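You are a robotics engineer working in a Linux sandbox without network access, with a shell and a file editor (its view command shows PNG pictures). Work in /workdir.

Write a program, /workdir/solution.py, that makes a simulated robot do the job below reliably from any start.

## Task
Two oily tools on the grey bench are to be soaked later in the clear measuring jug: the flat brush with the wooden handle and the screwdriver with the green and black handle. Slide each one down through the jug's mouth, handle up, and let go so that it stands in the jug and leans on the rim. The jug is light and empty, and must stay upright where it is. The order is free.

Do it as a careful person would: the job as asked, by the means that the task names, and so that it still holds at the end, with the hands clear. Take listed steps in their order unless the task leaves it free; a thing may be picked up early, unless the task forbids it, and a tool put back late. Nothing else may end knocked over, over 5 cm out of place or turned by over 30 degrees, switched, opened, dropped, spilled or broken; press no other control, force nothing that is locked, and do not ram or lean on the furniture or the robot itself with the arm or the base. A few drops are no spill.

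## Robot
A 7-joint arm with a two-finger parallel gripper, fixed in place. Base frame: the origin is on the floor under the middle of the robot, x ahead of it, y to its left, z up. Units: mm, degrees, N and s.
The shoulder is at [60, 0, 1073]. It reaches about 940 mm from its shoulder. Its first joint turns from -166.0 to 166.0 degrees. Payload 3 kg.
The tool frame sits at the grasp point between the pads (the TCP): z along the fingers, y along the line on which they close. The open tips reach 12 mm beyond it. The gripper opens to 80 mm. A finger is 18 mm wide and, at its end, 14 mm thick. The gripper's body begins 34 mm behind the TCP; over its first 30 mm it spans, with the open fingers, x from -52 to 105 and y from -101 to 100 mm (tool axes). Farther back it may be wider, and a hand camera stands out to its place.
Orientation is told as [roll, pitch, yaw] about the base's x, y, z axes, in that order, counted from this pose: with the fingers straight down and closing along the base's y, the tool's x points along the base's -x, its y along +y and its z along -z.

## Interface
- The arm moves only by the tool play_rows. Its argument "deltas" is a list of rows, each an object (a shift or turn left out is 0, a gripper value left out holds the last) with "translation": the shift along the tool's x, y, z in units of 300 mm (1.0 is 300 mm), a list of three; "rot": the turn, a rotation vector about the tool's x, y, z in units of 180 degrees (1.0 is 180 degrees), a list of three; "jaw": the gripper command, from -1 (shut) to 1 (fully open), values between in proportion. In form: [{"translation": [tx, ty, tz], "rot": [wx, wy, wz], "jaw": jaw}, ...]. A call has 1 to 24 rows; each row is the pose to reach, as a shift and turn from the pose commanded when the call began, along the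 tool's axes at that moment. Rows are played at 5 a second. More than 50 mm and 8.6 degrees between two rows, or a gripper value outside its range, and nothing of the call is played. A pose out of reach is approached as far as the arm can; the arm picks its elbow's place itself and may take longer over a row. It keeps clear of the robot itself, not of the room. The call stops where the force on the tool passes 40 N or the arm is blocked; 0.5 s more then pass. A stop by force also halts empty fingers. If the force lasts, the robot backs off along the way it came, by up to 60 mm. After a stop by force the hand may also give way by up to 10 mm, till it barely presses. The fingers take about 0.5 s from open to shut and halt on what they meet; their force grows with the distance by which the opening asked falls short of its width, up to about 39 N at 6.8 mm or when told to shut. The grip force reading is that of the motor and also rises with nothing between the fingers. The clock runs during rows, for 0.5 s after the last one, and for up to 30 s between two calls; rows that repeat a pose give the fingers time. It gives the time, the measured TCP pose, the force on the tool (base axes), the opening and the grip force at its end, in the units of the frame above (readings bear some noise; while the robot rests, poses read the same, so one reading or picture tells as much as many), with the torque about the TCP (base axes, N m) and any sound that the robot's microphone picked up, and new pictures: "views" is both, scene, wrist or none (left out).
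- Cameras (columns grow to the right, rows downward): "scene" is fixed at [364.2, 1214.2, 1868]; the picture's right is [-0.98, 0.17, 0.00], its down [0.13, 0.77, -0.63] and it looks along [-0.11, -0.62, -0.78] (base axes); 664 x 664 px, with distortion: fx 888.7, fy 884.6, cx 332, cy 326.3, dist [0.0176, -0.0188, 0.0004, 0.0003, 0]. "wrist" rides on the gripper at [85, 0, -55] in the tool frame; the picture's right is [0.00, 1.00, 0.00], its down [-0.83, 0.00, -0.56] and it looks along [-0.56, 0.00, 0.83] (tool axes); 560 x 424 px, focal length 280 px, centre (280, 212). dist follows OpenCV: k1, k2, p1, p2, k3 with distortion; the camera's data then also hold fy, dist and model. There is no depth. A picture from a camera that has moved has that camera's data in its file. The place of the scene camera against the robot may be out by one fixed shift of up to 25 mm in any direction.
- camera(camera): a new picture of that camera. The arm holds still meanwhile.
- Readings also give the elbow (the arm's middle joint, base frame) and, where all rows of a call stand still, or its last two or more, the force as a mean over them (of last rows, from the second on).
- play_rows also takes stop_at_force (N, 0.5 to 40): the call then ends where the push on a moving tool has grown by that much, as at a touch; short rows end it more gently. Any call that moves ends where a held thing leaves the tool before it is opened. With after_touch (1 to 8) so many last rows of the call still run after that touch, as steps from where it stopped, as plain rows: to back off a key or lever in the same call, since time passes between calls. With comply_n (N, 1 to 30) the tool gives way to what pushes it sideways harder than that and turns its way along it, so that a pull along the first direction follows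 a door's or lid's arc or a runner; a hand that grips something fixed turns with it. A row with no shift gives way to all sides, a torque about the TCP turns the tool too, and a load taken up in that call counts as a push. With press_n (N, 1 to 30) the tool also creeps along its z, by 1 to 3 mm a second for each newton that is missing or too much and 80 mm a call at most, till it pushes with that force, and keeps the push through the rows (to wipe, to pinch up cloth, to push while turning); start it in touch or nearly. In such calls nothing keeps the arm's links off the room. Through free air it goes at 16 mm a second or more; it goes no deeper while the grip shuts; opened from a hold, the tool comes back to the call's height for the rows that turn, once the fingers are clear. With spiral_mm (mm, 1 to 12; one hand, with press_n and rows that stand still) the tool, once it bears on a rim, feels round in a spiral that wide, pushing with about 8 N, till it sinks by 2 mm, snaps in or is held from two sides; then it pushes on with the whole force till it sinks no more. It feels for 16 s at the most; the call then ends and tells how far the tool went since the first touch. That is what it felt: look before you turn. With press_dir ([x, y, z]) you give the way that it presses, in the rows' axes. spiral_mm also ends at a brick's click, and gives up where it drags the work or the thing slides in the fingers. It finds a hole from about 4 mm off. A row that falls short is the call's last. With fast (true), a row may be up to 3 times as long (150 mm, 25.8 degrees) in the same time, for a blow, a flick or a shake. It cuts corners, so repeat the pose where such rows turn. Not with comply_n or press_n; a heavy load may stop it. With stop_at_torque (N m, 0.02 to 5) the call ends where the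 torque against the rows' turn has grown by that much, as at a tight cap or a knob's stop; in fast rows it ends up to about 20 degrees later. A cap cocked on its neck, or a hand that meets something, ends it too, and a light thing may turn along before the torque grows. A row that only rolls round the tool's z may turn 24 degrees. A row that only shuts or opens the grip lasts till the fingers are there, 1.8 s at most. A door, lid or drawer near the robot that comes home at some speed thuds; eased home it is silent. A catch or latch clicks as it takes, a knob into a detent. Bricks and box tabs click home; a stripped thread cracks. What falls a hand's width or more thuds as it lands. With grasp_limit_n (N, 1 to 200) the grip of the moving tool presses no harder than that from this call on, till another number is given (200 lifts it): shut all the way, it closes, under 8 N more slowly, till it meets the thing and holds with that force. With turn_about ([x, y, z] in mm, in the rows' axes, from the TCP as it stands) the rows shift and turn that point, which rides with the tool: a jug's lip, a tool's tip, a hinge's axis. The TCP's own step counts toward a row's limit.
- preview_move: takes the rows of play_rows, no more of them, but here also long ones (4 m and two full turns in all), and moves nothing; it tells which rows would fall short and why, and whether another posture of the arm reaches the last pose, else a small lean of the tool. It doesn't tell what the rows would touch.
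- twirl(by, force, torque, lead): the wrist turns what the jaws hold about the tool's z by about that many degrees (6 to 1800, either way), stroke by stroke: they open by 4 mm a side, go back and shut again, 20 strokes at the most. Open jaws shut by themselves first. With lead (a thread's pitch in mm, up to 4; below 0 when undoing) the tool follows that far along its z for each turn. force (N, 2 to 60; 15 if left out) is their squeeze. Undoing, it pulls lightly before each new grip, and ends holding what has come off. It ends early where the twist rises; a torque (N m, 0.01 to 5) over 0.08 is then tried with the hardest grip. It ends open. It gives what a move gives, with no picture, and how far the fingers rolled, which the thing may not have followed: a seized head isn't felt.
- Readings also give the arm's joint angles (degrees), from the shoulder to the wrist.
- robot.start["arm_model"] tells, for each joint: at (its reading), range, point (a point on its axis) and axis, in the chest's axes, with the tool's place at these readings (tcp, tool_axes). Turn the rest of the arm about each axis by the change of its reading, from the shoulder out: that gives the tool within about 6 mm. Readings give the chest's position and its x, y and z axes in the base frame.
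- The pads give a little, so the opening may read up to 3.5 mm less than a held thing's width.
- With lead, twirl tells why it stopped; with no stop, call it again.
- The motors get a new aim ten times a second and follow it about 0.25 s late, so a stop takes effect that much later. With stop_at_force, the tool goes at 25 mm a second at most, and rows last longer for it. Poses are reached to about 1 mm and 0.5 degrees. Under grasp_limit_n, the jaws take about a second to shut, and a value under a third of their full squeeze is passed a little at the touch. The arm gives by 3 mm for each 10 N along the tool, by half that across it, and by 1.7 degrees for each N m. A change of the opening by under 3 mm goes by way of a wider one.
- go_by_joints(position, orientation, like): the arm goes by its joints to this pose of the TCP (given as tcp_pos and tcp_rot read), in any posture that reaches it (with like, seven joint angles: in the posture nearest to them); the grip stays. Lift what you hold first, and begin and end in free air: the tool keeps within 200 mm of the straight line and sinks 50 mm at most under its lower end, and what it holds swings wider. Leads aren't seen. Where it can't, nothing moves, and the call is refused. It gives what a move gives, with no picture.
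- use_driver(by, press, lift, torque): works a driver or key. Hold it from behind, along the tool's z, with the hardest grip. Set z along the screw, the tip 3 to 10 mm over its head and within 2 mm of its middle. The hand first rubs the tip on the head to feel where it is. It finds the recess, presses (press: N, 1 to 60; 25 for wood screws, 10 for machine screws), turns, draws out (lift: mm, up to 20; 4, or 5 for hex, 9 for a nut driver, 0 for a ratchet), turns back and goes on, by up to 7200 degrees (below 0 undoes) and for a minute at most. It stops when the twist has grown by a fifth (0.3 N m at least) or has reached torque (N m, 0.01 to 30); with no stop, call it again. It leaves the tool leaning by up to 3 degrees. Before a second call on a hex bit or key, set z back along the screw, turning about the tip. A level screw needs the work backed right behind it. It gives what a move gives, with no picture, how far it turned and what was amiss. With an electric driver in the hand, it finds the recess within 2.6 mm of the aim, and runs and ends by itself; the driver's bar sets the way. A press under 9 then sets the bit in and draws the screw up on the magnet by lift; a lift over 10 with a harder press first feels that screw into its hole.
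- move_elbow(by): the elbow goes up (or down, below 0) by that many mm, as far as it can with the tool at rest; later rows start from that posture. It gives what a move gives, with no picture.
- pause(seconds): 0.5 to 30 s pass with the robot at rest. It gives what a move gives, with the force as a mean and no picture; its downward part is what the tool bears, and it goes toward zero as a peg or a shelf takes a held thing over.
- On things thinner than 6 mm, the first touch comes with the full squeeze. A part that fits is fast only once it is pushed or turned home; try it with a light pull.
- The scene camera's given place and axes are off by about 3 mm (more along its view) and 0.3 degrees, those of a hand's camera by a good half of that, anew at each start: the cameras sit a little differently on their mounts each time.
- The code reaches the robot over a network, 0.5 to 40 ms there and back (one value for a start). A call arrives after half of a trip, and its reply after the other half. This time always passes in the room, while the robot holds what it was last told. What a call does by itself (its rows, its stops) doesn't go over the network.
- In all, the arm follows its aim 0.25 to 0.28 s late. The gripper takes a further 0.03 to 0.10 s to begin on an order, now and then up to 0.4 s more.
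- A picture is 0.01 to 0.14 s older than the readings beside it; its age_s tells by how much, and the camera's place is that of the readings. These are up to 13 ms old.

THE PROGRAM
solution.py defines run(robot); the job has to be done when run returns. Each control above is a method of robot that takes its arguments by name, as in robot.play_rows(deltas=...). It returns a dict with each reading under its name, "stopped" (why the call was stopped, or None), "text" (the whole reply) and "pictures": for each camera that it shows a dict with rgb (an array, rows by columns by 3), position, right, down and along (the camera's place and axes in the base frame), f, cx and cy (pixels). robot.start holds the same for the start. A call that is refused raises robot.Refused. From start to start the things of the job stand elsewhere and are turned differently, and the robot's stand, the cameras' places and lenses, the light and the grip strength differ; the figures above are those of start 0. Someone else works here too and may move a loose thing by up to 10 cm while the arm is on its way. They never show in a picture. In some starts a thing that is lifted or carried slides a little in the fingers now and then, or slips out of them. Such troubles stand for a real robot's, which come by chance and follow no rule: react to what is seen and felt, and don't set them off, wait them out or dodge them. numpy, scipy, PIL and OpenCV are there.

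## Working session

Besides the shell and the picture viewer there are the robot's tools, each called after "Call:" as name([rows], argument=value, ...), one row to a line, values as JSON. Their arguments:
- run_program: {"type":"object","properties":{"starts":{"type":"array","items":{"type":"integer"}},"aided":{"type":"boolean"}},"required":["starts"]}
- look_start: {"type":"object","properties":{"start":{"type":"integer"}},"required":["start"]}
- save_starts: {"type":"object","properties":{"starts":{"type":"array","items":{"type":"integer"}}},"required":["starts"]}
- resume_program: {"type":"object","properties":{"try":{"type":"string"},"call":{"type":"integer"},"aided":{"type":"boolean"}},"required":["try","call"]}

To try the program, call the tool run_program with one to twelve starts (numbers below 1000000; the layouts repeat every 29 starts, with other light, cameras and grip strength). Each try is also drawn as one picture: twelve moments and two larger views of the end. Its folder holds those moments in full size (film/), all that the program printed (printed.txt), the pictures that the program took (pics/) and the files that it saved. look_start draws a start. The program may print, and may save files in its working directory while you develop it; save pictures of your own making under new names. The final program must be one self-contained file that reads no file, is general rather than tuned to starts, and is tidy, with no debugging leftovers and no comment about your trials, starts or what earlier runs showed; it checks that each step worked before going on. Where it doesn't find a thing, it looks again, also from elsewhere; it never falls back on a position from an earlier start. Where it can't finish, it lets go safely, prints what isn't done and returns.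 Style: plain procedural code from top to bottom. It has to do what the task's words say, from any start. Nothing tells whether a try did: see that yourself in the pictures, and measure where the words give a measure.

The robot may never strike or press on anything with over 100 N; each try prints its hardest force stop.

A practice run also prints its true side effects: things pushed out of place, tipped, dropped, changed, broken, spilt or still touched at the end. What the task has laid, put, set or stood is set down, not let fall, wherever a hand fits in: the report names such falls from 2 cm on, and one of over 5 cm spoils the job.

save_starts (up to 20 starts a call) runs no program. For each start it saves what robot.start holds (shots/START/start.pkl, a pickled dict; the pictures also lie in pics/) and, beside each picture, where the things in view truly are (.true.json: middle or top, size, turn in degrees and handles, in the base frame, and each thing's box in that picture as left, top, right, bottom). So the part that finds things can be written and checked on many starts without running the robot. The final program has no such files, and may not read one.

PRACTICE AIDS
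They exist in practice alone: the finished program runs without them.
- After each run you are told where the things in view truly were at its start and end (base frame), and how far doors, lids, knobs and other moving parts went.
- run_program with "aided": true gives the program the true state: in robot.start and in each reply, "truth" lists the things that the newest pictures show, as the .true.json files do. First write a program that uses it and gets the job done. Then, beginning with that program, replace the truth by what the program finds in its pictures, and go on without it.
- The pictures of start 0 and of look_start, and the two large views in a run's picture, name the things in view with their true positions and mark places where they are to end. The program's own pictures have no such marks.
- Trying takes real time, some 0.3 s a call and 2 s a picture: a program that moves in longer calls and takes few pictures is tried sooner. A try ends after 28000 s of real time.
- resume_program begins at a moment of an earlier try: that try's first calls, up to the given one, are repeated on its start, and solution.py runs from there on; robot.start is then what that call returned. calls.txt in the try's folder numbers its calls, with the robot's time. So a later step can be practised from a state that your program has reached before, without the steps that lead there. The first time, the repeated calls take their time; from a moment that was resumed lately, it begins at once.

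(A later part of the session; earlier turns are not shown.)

```bash
cd /workdir && ls && wc -l src/*.py && cat src/00_head.py src/10_geom.py src/20_arm.py
```

```text
__pycache__
build.sh
c1.py
c2.py
dev.py
dv.py
ed.py
exp1.py
exp2.py
lib0.py
m1.py
mont.py
o1.txt
o2.txt
pads.pkl
pics
rep.py
runs
shifts.pkl
shots
sol.py
solution.py
src
start0
summ.py
t_all.py
t_arm.py
t_dead.py
t_eye.py
t_eye2.py
t_eye3.py
t_eye4.py
t_goal.py
t_held.py
t_held2.py
t_held3.py
t_lay.py
t_map.py
t_ov.py
t_plan.py
t_scene.py
t_shaft.py
t_sj.py
t_sj2.py
t_sj3.py
t_sj4.py
t_sj5.py
t_slip.py
t_track.py
t_track2.py
t_why.py
t_wrist.py
tile.py
v
vv.py
x_lift.py
x_stroke.py
   56 src/00_head.py
  164 src/10_geom.py
   89 src/20_arm.py
  264 src/30_vision.py
  120 src/35_map.py
  145 src/40_move.py
  198 src/50_plan.py
  299 src/60_steps.py
 1335 total
"""Stand the screwdriver and the brush in the measuring jug, handle up.

Lengths are in mm, angles in degrees, poses are 4 x 4 matrices in the base frame.
A tool's own frame starts at the end of its handle, with x towards its tip and y along its width.
"""
import itertools

import cv2
import numpy as np
from scipy.optimize import minimize
from scipy.spatial import cKDTree
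from scipy.spatial.transform import Rotation

X, Y, Z = np.eye(3)
FINGERS_DOWN = np.diag([-1.0, 1.0, -1.0, 1.0])
BENCH = 730.0
STAND_RADIUS = 270.0
SCENE_MIDDLE = (450.0, 150.0)          # the middle of the region that is searched in the scene picture

# The jug, from its axis and the bench. Its handle points along its heading, its spout the other way.
JUG_HEIGHT, JUG_FLOOR = 145.0, 4.0
RIM_RADIUS, SPOUT_RADIUS = 58.7, 71.0
DARK_RING_RADIUS, BRIGHT_RING_RADIUS = 40.2, 44.3
INSIDE_AT_FLOOR, INSIDE_AT_RIM = 46.0, 57.0

# Sections of a tool: distance from the handle's end, half width, half thickness, and whether the
# stretch that begins there has the tool's tell-tale colour.
SCREWDRIVER = {
    "name": "screwdriver", "colour": "green", "length": 204.0, "balance": 72.0, "lying": 14.2, "droop": 3.5,
    "hold_at": 26.0, "flat": False, "rolls": 150.0,
    "sections": np.array([
        (0, 8, 7.5, 1), (1.5, 12, 11.3, 1), (5, 15, 14, 1), (10, 16.5, 15.3, 1), (18, 16.8, 15.5, 0),
        (35, 16.6, 15.4, 0), (55, 16.3, 15.1, 0), (68, 14.8, 13.9, 0), (80.5, 12.3, 11.9, 1), (97, 13, 12.6, 1),
        (102, 12.3, 11.9, 1), (105, 9, 8.7, 1), (106, 3, 3, 0), (204, 3, 3, 0)]),
}
BRUSH = {
    "name": "brush", "colour": "wood", "length": 220.0, "balance": 120.0, "lying": 8.5, "droop": 0.0,
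    "hold_at": 30.0, "flat": True, "rolls": 0.0,
    "sections": np.array([
        (0, 3, 2, 1), (3, 8, 4.5, 1), (8, 11.8, 6, 1), (16, 14.5, 7, 1), (30, 15.8, 7.5, 1),
        (45, 14.6, 7.3, 1), (60, 12.3, 6.8, 1), (78, 10.6, 6.5, 1), (90, 12.6, 6.8, 1),
        (100, 17, 7, 1), (112, 21.5, 7.5, 1), (129, 24.5, 7.5, 0), (167, 25.5, 8.5, 0),
        (220, 25.5, 7, 0)]),
}
TOOLS = (SCREWDRIVER, BRUSH)

HIGH_HOVER, LOW_HOVER = 120.0, 40.0    # heights over a grip
SKIM = 3.0                             # the height at which a tool is shifted over a clear bench
FINGER_PLAY = 18.0                     # how much wider than a tool the fingers open
EDGE_MARGIN = 40.0                     # how far inside the bench's edge a tool should lie when it is lifted
RIM_GAP = 5.5                          # how far from the rim a tool is let go
LAST_STRETCH = 12.0                    # the part of the way into the jug that is felt


class Trouble(Exception):
    """A step did not work out."""


# ---------------------------------------------------------------- geometry

def shift(offset):
    offset = np.asarray(offset, float)
    pose = np.tile(np.eye(4), offset.shape[:-1] + (1, 1))
    pose[..., :3, 3] = offset
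    return pose


def turn(axis, angle):
    vector = np.asarray(axis, float) * np.asarray(angle, float)[..., None]
    pose = np.tile(np.eye(4), vector.shape[:-1] + (1, 1))
    pose[..., :3, :3] = Rotation.from_rotvec(vector, degrees=True).as_matrix()
    return pose


def place_of(pose):
    return pose[..., :3, 3]


def moved(pose, points):
    return np.asarray(points, float) @ np.swapaxes(pose[..., :3, :3], -1, -2) + pose[..., None, :3, 3]


def turn_between(start, end):
    """The rotation vector, in the axes of the first pose, that leads to the second."""
    relative = np.swapaxes(start[..., :3, :3], -1, -2) @ end[..., :3, :3]
    return Rotation.from_matrix(relative).as_rotvec(degrees=True)


def between(start, end, share):
    return shift(share * (place_of(end) - place_of(start))) @ start @ turn(turn_between(start, end), share)


def direction(heading):
    heading = np.radians(heading)
    return np.stack([np.cos(heading), np.sin(heading), np.zeros_like(heading)], axis=-1)


def heading_of(vector):
    return np.degrees(np.arctan2(vector[..., 1], vector[..., 0]))


def length_of(vector):
    return np.linalg.norm(vector, axis=-1)


def combinations(*values):
    return np.array(list(itertools.product(*values)), float).T


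def box_points(x, y, z, spacing=11.0):
    """Points on the surface of a box."""
    ticks = [np.linspace(low, high, int(np.ceil((high - low) / spacing)) + 1) for low, high in (x, y, z)]
    points = combinations(*ticks).T
    return points[((points == points.min(0)) | (points == points.max(0))).any(1)]


def finger_boxes(opening):
    half = opening / 2
    boxes = [((-9, 9), (half, half + 14), (-10, 12)), ((-11, 11), (half + 4, half + 26), (-36, -14))]
    return boxes + [(x, (-y[1], -y[0]), z) for x, y, z in boxes]


def finger_points(opening):
    return np.vstack([box_points(*box, spacing=8) for box in finger_boxes(opening)])


def palm_points():
    """The gripper's body, what is mounted on it, and the last link, in the tool frame."""
    ring = direction(np.arange(0, 360, 20.0))
    return np.vstack([
        box_points((-24, 24), (-101, 101), (-60, -35), 13), box_points((-31, 31), (-104, 104), (-105, -62), 22),
        box_points((-52, -30), (-18, 18), (-86, -48)),
        moved(shift([96, 0, -70]) @ turn(Y, -34), box_points((-14, 14), (-15, 15), (-13, 13))),
        moved(shift([25, 0, -98]) @ turn(Y, -22), box_points((0, 66), (-6, 6), (-5, 5))),
        moved(turn(Z, -135), box_points((40, 88), (-28, 28), (-155, -108), 20)),
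        *[ring * 48 - Z * back for back in (110, 140, 170, 200, 230)]])


def section_rings(sections, count=12, roundness=0.85):
    around = direction(np.arange(count) * 360.0 / count)
    rounded = np.sign(around) * np.abs(around) ** roundness
    return np.stack([np.repeat(sections[:, :1], count, 1), sections[:, 1:2] * rounded[:, 0],
                     sections[:, 2:3] * rounded[:, 1]], axis=-1)


def section_at(tool, along):
    sections = tool["sections"]
    return np.stack([np.interp(along, sections[:, 0], sections[:, k]) for k in range(3)], axis=-1)


def tool_points(tool, spacing=10.0, count=8):
    along = np.linspace(0, tool["length"], int(tool["length"] / spacing) + 1)
    return section_rings(section_at(tool, along), count, 0.2 if tool["flat"] else 1).reshape(-1, 3)


def distance_to_tool(tool, pose, points):
    x, y, z = np.moveaxis(moved(np.linalg.inv(pose), points), -1, 0)
    _, half_width, half_thickness = np.moveaxis(section_at(tool, x), -1, 0)
    beside = np.hypot(np.maximum(np.abs(y) - half_width + half_thickness, 0), z) - half_thickness
    beyond = np.maximum(-x, x - tool["length"])
    return np.where(beyond > 0, np.hypot(beyond, np.maximum(beside, 0)), beside)


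def lying_pose(tool, x, y, heading):
    """The pose of a tool that lies on the bench with its point of balance at x, y."""
    spot = np.stack(np.broadcast_arrays(x, y, BENCH + tool["lying"]), axis=-1)
    return shift(spot) @ turn(Z, heading) @ turn(Y, tool["droop"]) @ shift(-tool["balance"] * X)


def leaning_pose(tool, jug, heading, tip_at, tip_aside, spin, gap):
    """The pose of a tool that stands in the jug and leans towards a heading, a gap short of the rim."""
    outwards, depth = direction(heading), JUG_HEIGHT - JUG_FLOOR
    lean = np.zeros_like(heading)
    for _ in range(3):
        _, half_width, half_thickness = section_at(tool, tool["length"] - depth / np.cos(lean)).T
        girth = half_thickness + (half_width - half_thickness) * np.abs(np.sin(np.radians(spin)))
        at_rim = np.sqrt((INSIDE_AT_RIM - gap) ** 2 - tip_aside ** 2) - girth / np.cos(lean)
        lean = np.arctan2(at_rim - tip_at, depth)
    tip = place_of(jug) + tip_at[:, None] * outwards + tip_aside[:, None] * direction(heading + 90)
    pose = shift(tip) @ turn(Z, heading + 180) @ turn(Y, 90 - np.degrees(lean)) @ turn(X, spin)
    lowest = moved(pose, section_rings(tool["sections"][-1:] * [0, 1, 1, 0])[0])[..., 2].min(1)
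    return shift((BENCH + JUG_FLOOR - lowest)[:, None] * Z) @ pose @ shift(-tool["length"] * X)


def balance_point(tool, pose):
    return moved(pose, [tool["balance"] * X])[..., 0, :]


def tip_of(tool, pose):
    return moved(pose, [tool["length"] * X])[..., 0, :]


def gap_between(tool, first, second):
    """How far apart the ends of a tool are in two poses."""
    ends = [0 * X, tool["length"] * X]
    return length_of(moved(first, ends) - moved(second, ends)).max(-1)


def rim_radius(angle):
    """The rim's distance from the jug's axis at an angle from the jug's heading."""
    from_spout = np.abs(np.asarray(angle) % 360 - 180)
    return np.interp(from_spout, (0, 5, 10, 15, 22, 30, 40), (SPOUT_RADIUS, 70.1, 68.0, 65.3, 62.0, 59.7, RIM_RADIUS))


def jug_outline():
    """The jug's rim and the top of its handle."""
    around = np.arange(0, 360, 3.0)
    rim = rim_radius(around)[:, None] * direction(around) + JUG_HEIGHT * Z
    return np.vstack([rim, combinations(np.arange(62, 103, 5), (-11, -4, 4, 11), [JUG_HEIGHT - 6]).T])


def room_in_jug(jug, points):
    """How far points are from the jug's wall on their way in; below 0 they would be in it or outside."""
    offset = points - place_of(jug)
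    inside = np.interp(offset[..., 2], (JUG_FLOOR, JUG_HEIGHT), (INSIDE_AT_FLOOR, INSIDE_AT_RIM))
    gap, above = inside - length_of(offset[..., :2]), offset[..., 2] - JUG_HEIGHT
    return np.where(above > 0, np.hypot(np.maximum(gap, 0), above), gap)


PALM, JUG_OUTLINE = palm_points(), jug_outline()


# ---------------------------------------------------------------- the arm's model

def read_arm(start):
    model, chest = start["arm_model"], np.array(start["chest position"])
    axes = np.array(model["axis"]) / length_of(np.array(model["axis"]))[:, None]
    tool = shift(chest + model["tcp"])
    tool[:3, :3] = Rotation.from_matrix(np.array(model["tool_axes"]).T).as_matrix()
    low, high = np.array(model["range"]).T
    return {"at": np.array(model["at"]), "low": low, "high": high, "points": chest + model["point"],
            "axes": axes, "cross": np.array([np.cross(np.eye(3), axis) for axis in axes]), "tool": tool}


def forward(arm, joints):
    """The TCP's poses and the joints' points and axes for rows of joint angles."""
    angles = np.radians(np.atleast_2d(joints) - arm["at"])[..., None, None]
    turns = np.eye(3) + np.sin(angles) * arm["cross"] + (1 - np.cos(angles)) * (arm["cross"] @ arm["cross"])
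    rotation, offset = np.tile(np.eye(3), (len(angles), 1, 1)), np.zeros((len(angles), 3))
    points, axes = [], []
    for j in range(7):
        points.append(rotation @ arm["points"][j] + offset)
        axes.append(rotation @ arm["axes"][j])
        rotation = rotation @ turns[:, j]
        offset = points[j] - rotation @ arm["points"][j]
    pose = shift(offset)
    pose[:, :3, :3] = rotation
    return pose @ arm["tool"], np.stack(points, 1), np.stack(axes, 1)


def inverse(arm, goals, joints, steps=12, relax=0):
    """Joint angles for the goals, from the given ones on, and which goals they reach.

    In the first `relax` steps the posture also seeks an upright elbow and the joints' mid ranges.
    """
    joints = np.array(np.broadcast_to(joints, (len(goals), 7)), float)
    middle, half = (arm["high"] + arm["low"]) / 2, (arm["high"] - arm["low"]) / 2
    for step in range(steps + 1):
        poses, points, axes = forward(arm, joints)
        twist = np.radians(poses[:, :3, :3] @ turn_between(poses, goals)[..., None])[..., 0]
        error = np.hstack([(place_of(goals) - place_of(poses)) / 300, twist])
        if step == steps:
            return joints, length_of(error) < 0.004
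        columns = np.concatenate([np.cross(axes, place_of(poses)[:, None] - points) / 300, axes], axis=2)
        jacobian = np.swapaxes(columns, 1, 2)
        wish = np.zeros_like(joints)
        if step < relax:
            wish = -0.5 * ((joints - middle) / half) ** 7
            wish[:, 2] -= 0.002 * joints[:, 2]
        damping = (0.0005 + 0.05 * length_of(error) ** 2)[:, None, None] * np.eye(6)
        rest = error[..., None] - jacobian @ wish[..., None]
        change = np.degrees((columns @ np.linalg.solve(jacobian @ columns + damping, rest))[..., 0] + wish)
        change /= np.maximum(1, np.abs(change).max(1) / 30)[:, None]
        joints = np.clip(joints + change, arm["low"] + 1, arm["high"] - 1)


def ease_of(arm, joints):
    """Degrees to spare before a joint's limit, a stretched arm or a drooping elbow."""
    joints = np.atleast_2d(joints)
    spare = np.minimum(joints - arm["low"], arm["high"] - joints).min(1)
    _, points, _ = forward(arm, joints)
    reach = points[:, 5] - points[:, 0]
    sideways = np.cross(Z, reach) / length_of(np.cross(Z, reach))[:, None]
    elbow = points[:, 3] - points[:, 0]
    upwards = np.cross(reach / length_of(reach)[:, None], sideways)
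    swivel = np.degrees(np.arctan2(np.abs((elbow * sideways).sum(1)), (elbow * upwards).sum(1)))
    return np.minimum.reduce([spare, 1.5 * (joints[:, 3] - 28), 75 - swivel])


def postures_for(arm, goals):
    """An elbow-up posture for each goal and its ease, which is -1 where there is none."""
    wrist = place_of(goals) - 200 * goals[:, :3, 2] - arm["points"][0]
    joints = np.tile([0.0, 25, 0, 100, 0, 55, 0], (len(goals), 1))
    joints[:, 0] = heading_of(wrist)
    apart = np.swapaxes(forward(arm, joints)[0][:, :3, :3], 1, 2) @ goals[:, :3, :3]
    roll = np.degrees(np.arctan2(apart[:, 1, 0] - apart[:, 0, 1], apart[:, 0, 0] + apart[:, 1, 1]))
    middle = (arm["low"][6] + arm["high"][6]) / 2
    joints[:, 6] = np.clip((roll - middle + 180) % 360 - 180 + middle, arm["low"][6] + 9, arm["high"][6] - 9)
    joints, reached = inverse(arm, goals, joints, steps=26, relax=18)
    return joints, np.where(reached, ease_of(arm, joints), -1)


def follow(arm, joints, starts, ends, parts=3):
    """The postures after straight moves, and the least ease on the way."""
    ease = np.full(len(ends), np.inf)
    for part in range(1, parts + 1):
        joints, reached = inverse(arm, between(starts, ends, part / parts), joints, steps=6)
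        ease = np.minimum(ease, np.where(reached, ease_of(arm, joints), -1))
    return joints, ease
```

```bash
cd /workdir && cat src/35_map.py src/40_move.py
```

```text
# ---------------------------------------------------------------- the lie of the bench

def surface_points(views):
    """Points in space at which the first picture's fine detail shows in the other pictures too."""
    first = views[0]
    rows, columns = np.indices(first["grey"].shape)
    rays = (first["along"] + ((columns + 0.5 - first["cx"]) / first["f"])[..., None] * first["right"]
            + ((rows + 0.5 - first["cy"]) / first["f"])[..., None] * first["down"])
    corners = rays[[130, 130, 290, 290], [170, 390, 390, 170]]
    details = [np.dstack([cv2.GaussianBlur(view["grey"], (0, 0), 0.8) - cv2.GaussianBlur(view["grey"], (0, 0), 2.5),
                          view["open"]]) for view in views]
    own = details[0][..., 0]
    heights = BENCH + np.arange(-24.0, 180, 3)
    misfits = []
    for height in heights:
        square = first["position"] + corners * (height - first["position"][2]) / corners[:, 2:]
        apart, strength, count = 0, 0, 0
        for view, detail in zip(views[1:], details[1:]):
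            warp = cv2.getPerspectiveTransform(*(project(v, square).astype(np.float32) for v in (view, first)))
            other, valid = cv2.split(cv2.warpPerspective(detail, warp, own.shape[::-1]))
            apart, strength = apart + valid * (own - other) ** 2, strength + valid * (own ** 2 + other ** 2)
            count = count + valid
        misfit = (cv2.blur(apart, (7, 7)) + 2e-5) / (cv2.blur(strength, (7, 7)) + 2e-5)
        misfits.append(np.where(count > 1.9, misfit, 1))
    misfits = np.array(misfits)
    best, least = misfits.argmin(0), misfits.min(0)
    rival = np.where(np.abs(np.arange(len(heights))[:, None, None] - best) > 5, misfits, 1).min(0)
    sure = ((least < 0.3) & (rival > 1.6 * least + 0.15) & (best > 1) & (best < len(heights) - 2)
            & (first["open"] > 0) & (rays[..., 2] < -0.45 * length_of(rays)))
    return first["position"] + rays[sure] * (heights[best[sure]] - first["position"][2])[:, None] / rays[sure][:, 2:]


def highest_per_cell(points, cell=5.0):
    points = points[np.argsort(-points[:, 2])]
    return points[np.unique(np.round(points[:, :2] / cell) @ [1, 4096], return_index=True)[1]]


def without_specks(points):
    points = highest_per_cell(points)
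    return points[cKDTree(points).query(points, k=[8])[0][:, 0] < 12]


def add_to_map(job, views, middle):
    """Note what stands on the bench, and where the bench is, as far as two pictures agree on it."""
    clouds = [surface_points(views[k:] + views[:k]) for k in range(len(views))]
    agreed = []
    for k, cloud in enumerate(clouds):
        others = cKDTree(np.vstack(clouds[:k] + clouds[k + 1:]))
        agreed.append(cloud[others.query(cloud, k=[12], distance_upper_bound=5)[0][:, 0] < 5])
    points = without_specks(np.vstack(agreed))
    points = points[(length_of(points[:, :2] - middle[:2]) < 420) & (length_of(points[:, :2]) > STAND_RADIUS)]
    older = job["clutter"][length_of(job["clutter"][:, :2] - middle[:2]) > 150]
    job["clutter"] = np.vstack([older, points[points[:, 2] > BENCH + 13]])
    job["bench"] = np.vstack([job["bench"], points[np.abs(points[:, 2] - BENCH) < 7]])


def unmap_known_things(job):
    """Take the tools and the jug out of the map, since they are known by their poses."""
    points = job["clutter"]
    keep = np.ones(len(points), bool)
    for tool in TOOLS:
        if tool["name"] in job["lying"]:
            level = points * [1, 1, 0] + (BENCH + tool["lying"]) * Z
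            keep &= distance_to_tool(tool, job["lying"][tool["name"]], level) > 16
        if tool["name"] in job["standing"]:
            keep &= distance_to_tool(tool, job["standing"][tool["name"]], points) > 20
    if job["jug"] is not None:
        keep &= length_of(points[:, :2] - place_of(job["jug"])[:2]) > RIM_RADIUS + 12
        keep &= cKDTree(moved(job["jug"], JUG_OUTLINE)[:, :2]).query(points[:, :2])[0] > 12
    job["clutter"] = points[keep]


def obstacles(job, but=None):
    """Everything known to stand around, but for one tool, as a search tree of points down to the bench."""
    tops = [without_specks(job["clutter"]), job["arm"]["points"][0] + 110 * direction(np.arange(0, 360, 6.0))]
    if job["jug"] is not None:
        tops.append(moved(job["jug"], JUG_OUTLINE))
    for tool in TOOLS:
        for poses in (job["lying"], job["standing"]):
            if tool is not but and tool["name"] in poses:
                tops.append(moved(poses[tool["name"]], tool_points(tool, 4, 24)))
    columns = (highest_per_cell(np.vstack(tops))[:, None] - np.arange(0, 350, 6.0)[:, None] * Z).reshape(-1, 3)
    return cKDTree(columns[columns[:, 2] > BENCH])


def room_for(tree, poses, points, most=30.0):
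    """For each pose, the least distance from the points that ride on it to an obstacle."""
    return np.minimum(tree.query(moved(poses, points), distance_upper_bound=most)[0].min(-1), most)


def hand_room(tree, hands, opening, most=30.0):
    """For each pose of the hand, the room to spare around its fingers and its body."""
    above_bench = moved(hands, PALM)[..., 2].min(-1) - BENCH
    palm = np.minimum(room_for(tree, hands, PALM, most + 7), above_bench) - 7
    return np.minimum(palm, room_for(tree, hands, finger_points(opening), most + 3) - 3)


def arm_room(tree, arm, joints, most=30.0):
    """For each posture, the room to spare around the forearm and the wrist."""
    _, points, axes = forward(arm, joints)
    elbow, wrist, bulge = points[:, 3], points[:, 5], 45 * axes[:, 5]
    middles = [wrist + share * (elbow - wrist) for share in np.linspace(0.2, 1, 9)]
    middles += [wrist + share * (elbow - wrist) + side * bulge for share in (0, 0.15, 0.3) for side in (-1, 1)]
    middles = np.stack(middles + [points[:, 6]], axis=1)
    distance = np.minimum(tree.query(middles, distance_upper_bound=most + 75)[0], middles[..., 2] - BENCH)
    return np.minimum(distance.min(1) - 75, most)


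def inside_bench(job, points):
    """How far points lie inside the part of the bench that has been seen."""
    ways = direction(np.arange(0, 360, 10.0))
    return (np.percentile(job["bench"] @ ways.T, 99.5, axis=0) - points @ ways.T).min(-1)


def footing(job, tool, poses, roll):
    """How far inside the bench's edge a tool in these poses would still lie after rolling so far to either side."""
    spots = combinations((-45, 45), (-roll, roll), [0]).T + tool["balance"] * X
    return inside_bench(job, moved(poses, spots)).min(-1)


# ---------------------------------------------------------------- moving

def note(job, reply):
    """Keep the readings of a reply, and notice if the held tool has gone."""
    roll, pitch, yaw = reply["tcp_rot"]
    job["hand"] = shift(reply["tcp_pos"]) @ turn(Z, yaw) @ turn(Y, pitch) @ turn(X, roll) @ FINGERS_DOWN
    job["joints"], job["opening"] = np.array(reply["joint angles"]), reply["width"]
    tool = job["holding"]
    if tool and (job["opening"] < 3 or "left" in (reply["stopped"] or "")):
        job["holding"], job["last seen"][tool["name"]] = None, balance_point(tool, job["hand"] @ job["held"])
        raise Trouble(f"the {tool['name']} slipped out of the fingers")
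    return reply


def set_jaws(job, opening):
    note(job, job["robot"].play_rows(deltas=[{"jaw": float(np.clip(opening / 40 - 1, -1, 1))}] * 3))


def rows_to(job, goal, stride):
    offset, twist = place_of(np.linalg.inv(job["hand"]) @ goal), turn_between(job["hand"], goal)
    count = int(np.clip(np.ceil(max(length_of(offset) / stride, length_of(twist) / 5)), 1, 22))
    return [{"translation": (offset * share / 300).tolist(), "rot": (twist * share / 180).tolist()}
            for share in np.minimum(np.arange(1, count + 3) / count, 1)]


def slide(job, goal, stride=25.0, touch=None):
    """Move in a straight line, with touch until the push has grown by that much; tells whether it arrived."""
    guard = {"stop_at_force": touch} if touch else {}
    for tolerance in (2.5, 5.0):
        if note(job, job["robot"].play_rows(deltas=rows_to(job, goal, stride), **guard))["stopped"]:
            break
        if length_of(place_of(goal) - place_of(job["hand"])) < tolerance:
            return True
    return False


def slide_to(job, goal, stride=25.0, touch=None):
    if not slide(job, goal, stride, touch):
        raise Trouble("the hand did not get to where it should")


def rise(job, height, stride=25.0):
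    slide(job, shift(height * Z) @ job["hand"], stride)


def hop(job, joints, splits=2):
    goal = forward(job["arm"], joints)[0][0]
    angles = Rotation.from_matrix((goal @ FINGERS_DOWN)[:3, :3]).as_euler("xyz", degrees=True)
    try:
        reply = job["robot"].go_by_joints(position=place_of(goal).tolist(), orientation=angles.tolist(),
                                          like=joints.tolist())
    except job["robot"].Refused:
        if not splits:
            raise Trouble("the arm found no way to its goal") from None
        hop(job, (job["joints"] + joints) / 2, splits - 1)
        hop(job, joints, splits - 1)
        return
    if note(job, reply)["stopped"]:
        raise Trouble("the arm was stopped on its way")


def room_on_way(job, tree, postures):
    """The least room of the arm, the hand and its load, also above a safe height over the bench."""
    hands = forward(job["arm"], postures)[0]
    points = np.vstack([PALM, finger_points(job["opening"])])
    if job["holding"]:
        points = np.vstack([points, moved(job["held"], tool_points(job["holding"]))])
    return min(moved(hands, points)[..., 2].min() - BENCH - 50, room_for(tree, hands, points, 60).min(),
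               arm_room(tree, job["arm"], postures, 60).min() + 20)


def travel(job, joints):
    """Go to a posture by way of the joints, first up and last down as far as the things on the way ask for."""
    arm, tree = job["arm"], obstacles(job)
    goal = forward(arm, joints)[0][0]
    heights = np.arange(0, 300, 40.0)
    starts, ends = (postures[np.cumprod(reached | (heights == 0)) > 0] for postures, reached in (
        inverse(arm, shift(heights[:, None] * Z) @ pose, posture)
        for pose, posture in ((job["hand"], job["joints"]), (goal, joints))))
    for up, down in sorted(np.ndindex(len(starts), len(ends)), key=lambda pair: sum(pair) + max(pair)):
        span = np.abs(ends[down] - starts[up]).max()
        if room_on_way(job, tree, np.linspace(starts[up], ends[down], int(span / 5) + 3)) > 40:
            break
    else:
        raise Trouble("there is no clear way for the arm")
    if up:
        slide(job, forward(arm, starts[up])[0][0])
    for posture in np.linspace(starts[up], ends[down], int(span / 100) + 2)[1:]:
        hop(job, posture)
    if down:
        slide_to(job, goal)


# ---------------------------------------------------------------- looking

def wrist_view(job):
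    picture = job["robot"].camera(camera="wrist")["pictures"]["wrist"]
    position = picture["position"] + job["hand"][:3, :3] @ job["mount error"]
    return prepare({**picture, "position": position}, job["hand"], job["opening"])


def scene_view(job):
    return prepare(job["robot"].camera(camera="scene")["pictures"]["scene"])


def without_load(job, view):
    """The view with the held tool blanked out."""
    rings = section_rings(job["holding"]["sections"] + [0, 4, 4, 0])
    for k in range(len(rings) - 1):
        paint_hull(view["open"], project(view, moved(job["hand"] @ job["held"], rings[k:k + 2].reshape(-1, 3))), 0)
    return view


def survey(job, spot):
    """Pictures of a spot on the bench from above; those taken with an empty hand also go into the map."""
    arm, target, tool = job["arm"], np.append(spot[:2], BENCH), job["holding"]
    outwards = direction(heading_of(target - arm["points"][0]))
    sideways = np.cross(Z, outwards)
    steps = [55 * sideways - 35 * outwards, -85 * outwards, -55 * sideways - 35 * outwards]
    lean, spin, aside = combinations((-12, 0, 12, 24, 36, 48), range(0, 360, 30), (-125, 125) if tool else (0,))
    eyes = shift(target) @ turn(-sideways, lean) @ turn(Z, spin) @ shift(410 * Z + aside[:, None] * X) @ turn(X, 170)
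    hands = eyes @ np.linalg.inv(job["eye"])
    joints, ease = postures_for(arm, hands)
    for step in steps:
        ease = np.minimum(ease, follow(arm, joints, hands, shift(step) @ hands, 1)[1])
    cost = 2 * np.abs(lean) + 0.3 * length_of(joints - job["joints"]) - 2 * np.minimum(ease, 25)
    cost[(ease < 4) | (hand_room(obstacles(job), hands, 80, 60) < 50)] = np.inf
    if np.isinf(cost.min()):
        raise Trouble("the hand camera cannot be brought over that spot")
    if tool:
        cost -= np.minimum(inside_bench(job, balance_point(tool, hands @ job["held"])), 120) / 2
    elif job["opening"] < 75:
        set_jaws(job, 80)
    best = cost.argmin()
    travel(job, joints[best])
    first, views = job["hand"], []
    for step in [0 * Z] + ([steps[1] * 0.6] if tool else steps):
        slide(job, shift(step) @ first)
        views.append(without_load(job, wrist_view(job)) if tool else wrist_view(job))
    if not tool:
        add_to_map(job, views, target)
        unmap_known_things(job)
    return views
```

```bash
cd /workdir && cat src/50_plan.py
```

```text
# ---------------------------------------------------------------- planning

def width_at(tool, along):
    """The widest part of a tool between pads that are centred at this distance from the handle's end."""
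    return 2 * np.max([section_at(tool, along + step)[..., 1] for step in (-10, 0, 10)], axis=0)


def grip_poses(tool, along, side, tilt, roll):
    """Poses of the hand in a lying tool's frame, with the open finger tips just above the bench.

    With side 0 the camera is towards the tool's tip. Tilt leans the hand over the handle's end.
    """
    turned = turn(X, roll) @ turn(Y, -tilt) @ turn(Z, side) @ turn(X, 180)
    reach = (width_at(tool, along) + FINGER_PLAY) / 2 + 14
    depth = np.abs(turned[:, 2, 0]) * 9 + np.abs(turned[:, 2, 1]) * reach - turned[:, 2, 2] * 12
    pose = lying_pose(tool, 0, 0, 0)
    on_axis = moved(pose, along[:, None] * X)
    height = np.maximum(0, BENCH + depth + 1.5 - on_axis[:, 2])[:, None]
    return np.linalg.inv(pose) @ shift(on_axis + height * (Z - np.tan(np.radians(roll))[:, None] * Y)) @ turned


def touch_poses(tool, along, skew, tilt):
    """Poses of the shut hand in a lying tool's frame, with the edge of the finger tips on the tool's top."""
    top = along[:, None] * X + section_at(tool, along)[:, 2:] * Z
    return shift(top) @ turn(Z, skew) @ turn(Y, -tilt) @ turn(X, 180) @ shift([9, 0, -10.5])


def placements(job, tool):
    """Ways of sliding a tool into the jug: its last pose, the offset from which it comes, and the merit."""
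    jug = job["jug"]
    others = [moved(job["standing"][other["name"]], tool_points(other, 6, 8))
              for other in TOOLS if other["name"] in job["standing"]]
    heading, spin, tip_at, aside, inwards = combinations(
        range(0, 360, 15), (0, 25, 155, 180, 205, 335) if tool["flat"] else range(0, 360, 36),
        range(-36, 13 if tool["flat"] else -8, 6), (-14, -7, 0, 7, 14) if others else (0,), (0, 15, 30))
    poses = leaning_pose(tool, jug, heading, tip_at, aside, spin, RIM_GAP)
    upwards = -poses[:, :3, 0]
    ways = upwards * (JUG_HEIGHT / upwards[:, 2:]) - inwards[:, None] * direction(heading)
    points = tool_points(tool)
    doubt = np.interp(points[:, 0], (0, 80, tool["length"]), (2, 4, 10))
    shares = (None, 0, 0.15, 0.3, 0.45, 0.6, 0.75, 0.9, 1.1, 1.3)
    rooms = np.full((len(shares), len(poses)), 1.4)
    for room, share in zip(rooms, shares):
        k = np.flatnonzero(rooms.min(0) > 0.2)
        on_way = poses[k] if share is None else shift(LAST_STRETCH * upwards[k] + share * ways[k]) @ poses[k]
        room[k] = np.minimum.reduce([room[k], (room_in_jug(jug, moved(on_way, points)) / doubt).min(1)]
                                    + [distance_to_tool(tool, on_way, other).min(1) / 7 for other in others])
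    at_spout = rim_radius(heading - heading_of(jug[:3, 0])) - RIM_RADIUS
    twist = np.abs(np.sin(np.radians(spin))) * tool["flat"]
    merit = (5 * rooms.min(0) + 5 * rooms.mean(0) + 0.25 * np.degrees(np.arccos(upwards[:, 2]))
             - 0.08 * np.abs(aside) - 0.01 * inwards - 0.15 * at_spout - 2 * twist)
    order = [k for k in np.argsort(-merit) if rooms[:, k].min() > 0.2]
    counts, chosen = {}, []
    for k in order:
        tips = counts.setdefault((heading[k], spin[k]), set())
        if len(tips) < 2 and tip_at[k] not in tips:
            tips.add(tip_at[k])
            chosen.append(k)
    return poses[chosen], ways[chosen], merit[chosen]


def plan_insertion(job, tree, tool, held, options, sloth=0.0):
    """The best of the placements for a tool that is held so, or None; sloth is the cost of a degree of travel."""
    arm, (poses, ways, merit) = job["arm"], options
    if not len(poses):
        return None
    last = poses @ np.linalg.inv(held)
    near = shift(-LAST_STRETCH * poses[:, :3, 0]) @ last
    above, away = shift(1.4 * ways) @ near, last @ shift(-50 * Z)
    joints, ease = postures_for(arm, last)
    k = np.flatnonzero(ease > 5)
    opening = width_at(tool, tool["hold_at"]) + FINGER_PLAY
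    room = np.minimum(hand_room(tree, last[k], opening, 12), arm_room(tree, arm, joints[k])) if len(k) else ease[k]
    k, room = k[room > 0], room[room > 0]
    if not len(k):
        return None
    for hands in (near, shift(0.25 * ways) @ near, between(last, away, 0.5), away):
        room = np.minimum(room, hand_room(tree, hands[k], opening, 12))
    start, ease_above = follow(arm, joints[k], last[k], above[k])
    ease = np.minimum.reduce([ease[k], ease_above, follow(arm, joints[k], last[k], away[k], 1)[1]])
    score = merit[k] + 0.7 * np.minimum(room, 10) + 0.3 * np.minimum(ease, 22) - 10 * last[k, 2, 2]
    score[(room < 0) | (ease < 5)] = -np.inf
    best = np.argmax(score - sloth * length_of(start - job["joints"]))
    if np.isinf(score[best]):
        return None
    return {"pose": poses[k[best]], "way": ways[k[best]], "joints": start[best], "score": score[best]}


def useful_grips(job, tool):
    """The grips at the handle's end from which a tool can go into the jug, and their merits."""
    tree, options = obstacles(job, but=tool), placements(job, tool)
    side, tilt = np.array([(0, 40), (0, 30), (0, 20), (0, 10), (0, 0), (180, 10), (180, 0)], float).T
    grips, merits = [], []
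    for k, grip in enumerate(grip_poses(tool, tool["hold_at"] + 0 * tilt, side, tilt, 0 * tilt)):
        plan = plan_insertion(job, tree, tool, np.linalg.inv(grip), options)
        if plan:
            grips += [grip, shift(-6 * X) @ grip]
            merits += [plan["score"] - side[k] / 45 - extra for extra in (0, 2)]
    if not grips:
        raise Trouble(f"there is no way to slide the {tool['name']} into the jug")
    return np.array(grips), np.array(merits)


def rate_grips(job, tree, hands, opening, least_ease=6.0):
    """How well the hand can come straight down to these poses, and the postures above them."""
    arm = job["arm"]
    score, above = np.full(len(hands), -np.inf), np.zeros((len(hands), 7))
    joints, ease = postures_for(arm, hands)
    k = np.flatnonzero(ease > least_ease)
    if len(k):
        room = np.minimum(hand_room(tree, hands[k], opening, 12), arm_room(tree, arm, joints[k]))
        above[k], ease_above = follow(arm, joints[k], hands[k], shift(HIGH_HOVER * Z) @ hands[k], 2)
        ease = np.minimum(ease[k], ease_above)
        score[k] = np.where((room > 0) & (ease > least_ease), 0.7 * room + 0.3 * np.minimum(ease, 22), -np.inf)
    return score, above


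def better_places(job, tree, tool, grips, merits, reach, swings):
    """Poses on the bench that suit a lying tool better than its own, the most promising first, and the gain."""
    pose, steps = job["lying"][tool["name"]], sorted(range(-reach, reach + 1, 45), key=abs)
    x, y, swing = combinations(steps, steps, sorted(swings, key=abs))
    middle, distance = balance_point(tool, pose), np.hypot(x, y)
    goals = lying_pose(tool, middle[0] + x, middle[1] + y, heading_of(pose[:3, 0]) + swing)
    room = room_for(tree, goals, tool_points(tool, 20, 4))
    k = np.union1d(0, np.flatnonzero((room > 14) & (footing(job, tool, goals, 0) > 20) & (distance <= reach)))
    from_robot = length_of(balance_point(tool, goals[k])[:, :2] - job["arm"]["points"][0, :2])
    promise = room[k] / 10 - np.abs(from_robot - 550) / 10 - 20
    opening = width_at(tool, tool["hold_at"]) + FINGER_PLAY + 8
    for grip, merit in zip(grips[::2], merits[::2]):
        promise = np.maximum(promise, merit + rate_grips(job, tree, goals[k] @ grip, opening, 9)[0])
    promise += np.minimum(footing(job, tool, goals[k], tool["rolls"]), EDGE_MARGIN + 20) / 6
    promise -= (distance[k] + np.abs(swing[k])) / 40
    order = np.argsort(-promise)[:min(200, np.count_nonzero(promise > promise[0]))]
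    return goals[k[order]], promise[order] - promise[0]


def best_hold(job, tree, tool, grips, opening, cost):
    """The best of these grips on a lying tool, with the posture above it."""
    score, above = rate_grips(job, tree, job["lying"][tool["name"]] @ grips, opening, 2)
    best = np.argmax(score - cost)
    return {"score": score[best] - cost[best], "grip": grips[best], "joints": above[best], "opening": opening}


def open_ways(job, tree, tool, hold, goals, lift):
    """The numbers of the goals to which the hand can take a lying tool in a straight line at this height."""
    arm, start = job["arm"], job["lying"][tool["name"]] @ hold["grip"]
    load = moved(np.linalg.inv(hold["grip"]), tool_points(tool, 15, 4))
    least = min(14 + lift / 10, room_for(tree, shift(lift * Z) @ start, load) - 1)
    k, joints = np.arange(len(goals)), hold["joints"]
    for share, height in [(share, lift) for share in np.linspace(0, 1, 13)] + [(1, 0)]:
        if len(k):
            hands = shift(height * Z) @ between(start, goals[k] @ hold["grip"], share)
            joints, reached = inverse(arm, hands, joints, steps=8)
            fine = (reached & (ease_of(arm, joints) > 1) & (arm_room(tree, arm, joints) > 0)
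                    & (hand_room(tree, hands, hold["opening"], 3) > 0)
                    & (room_for(tree, hands, load, 40) > least * (height == lift)))
            k, joints = k[fine], joints[fine]
    return k


def best_move(job, tree, tool, holds, places, lifts):
    """The best of these holds together with the best place and height for it, or None."""
    (goals, gain), plan = places, {"score": -np.inf}
    for lift in lifts:
        for hold in sorted(holds, key=lambda hold: -hold["score"]):
            score = hold["score"] + gain - np.sqrt(lift)
            k = open_ways(job, tree, tool, hold, goals[score > plan["score"]], lift)
            if len(k):
                plan = {**hold, "score": score[k[0]], "goal": goals[k[0]], "lift": lift}
    return plan if "goal" in plan else None


def plan_shift(job, tool, grips, merits, lifts):
    """A grip anywhere on a lying tool, and a place to shift it to where its handle's end is easier to take."""
    tree, holds = obstacles(job, but=tool), []
    for along, side in combinations(np.arange(14, tool["length"] - 12, 14), (0, 180)).T:
        width = width_at(tool, along)
        thick = section_at(tool, along)[2] > 11
        tilt, roll = combinations(range(-45, 46, 15), (-20, -12, 0, 12, 20) if thick else (0,))
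        taper = width - 2 * section_at(tool, along + np.array([-10, 10]))[:, 1].min()
        cost = np.abs(roll) / 8 + np.abs(tilt) / 30 + abs(along - tool["balance"]) / 40 + taper / 4 + 3 * (width < 12)
        poses = grip_poses(tool, along + 0 * tilt, side + 0 * tilt, tilt, roll)
        holds.append(best_hold(job, tree, tool, poses, width + FINGER_PLAY, cost))
    places = better_places(job, tree, tool, grips, merits, 360, range(-180, 180, 30))
    return best_move(job, tree, tool, holds, places, lifts)


def plan_stroke(job, tool, grips, merits):
    """For a tool that the fingers cannot get around: where to press on it, and a place to stroke it to."""
    tree, holds = obstacles(job, but=tool), []
    for along in np.arange(20, tool["length"] - 12, 15.0):
        if section_at(tool, along)[1] > 10:
            skew, tilt = combinations(range(0, 360, 15), (15, 30, 45))
            cost = tilt / 30 + abs(along - tool["balance"]) / 40
            holds.append(best_hold(job, tree, tool, touch_poses(tool, along + 0 * tilt, skew, tilt), 0, cost))
    return best_move(job, tree, tool, holds, better_places(job, tree, tool, grips, merits, 135, (0,)), (0,))
```

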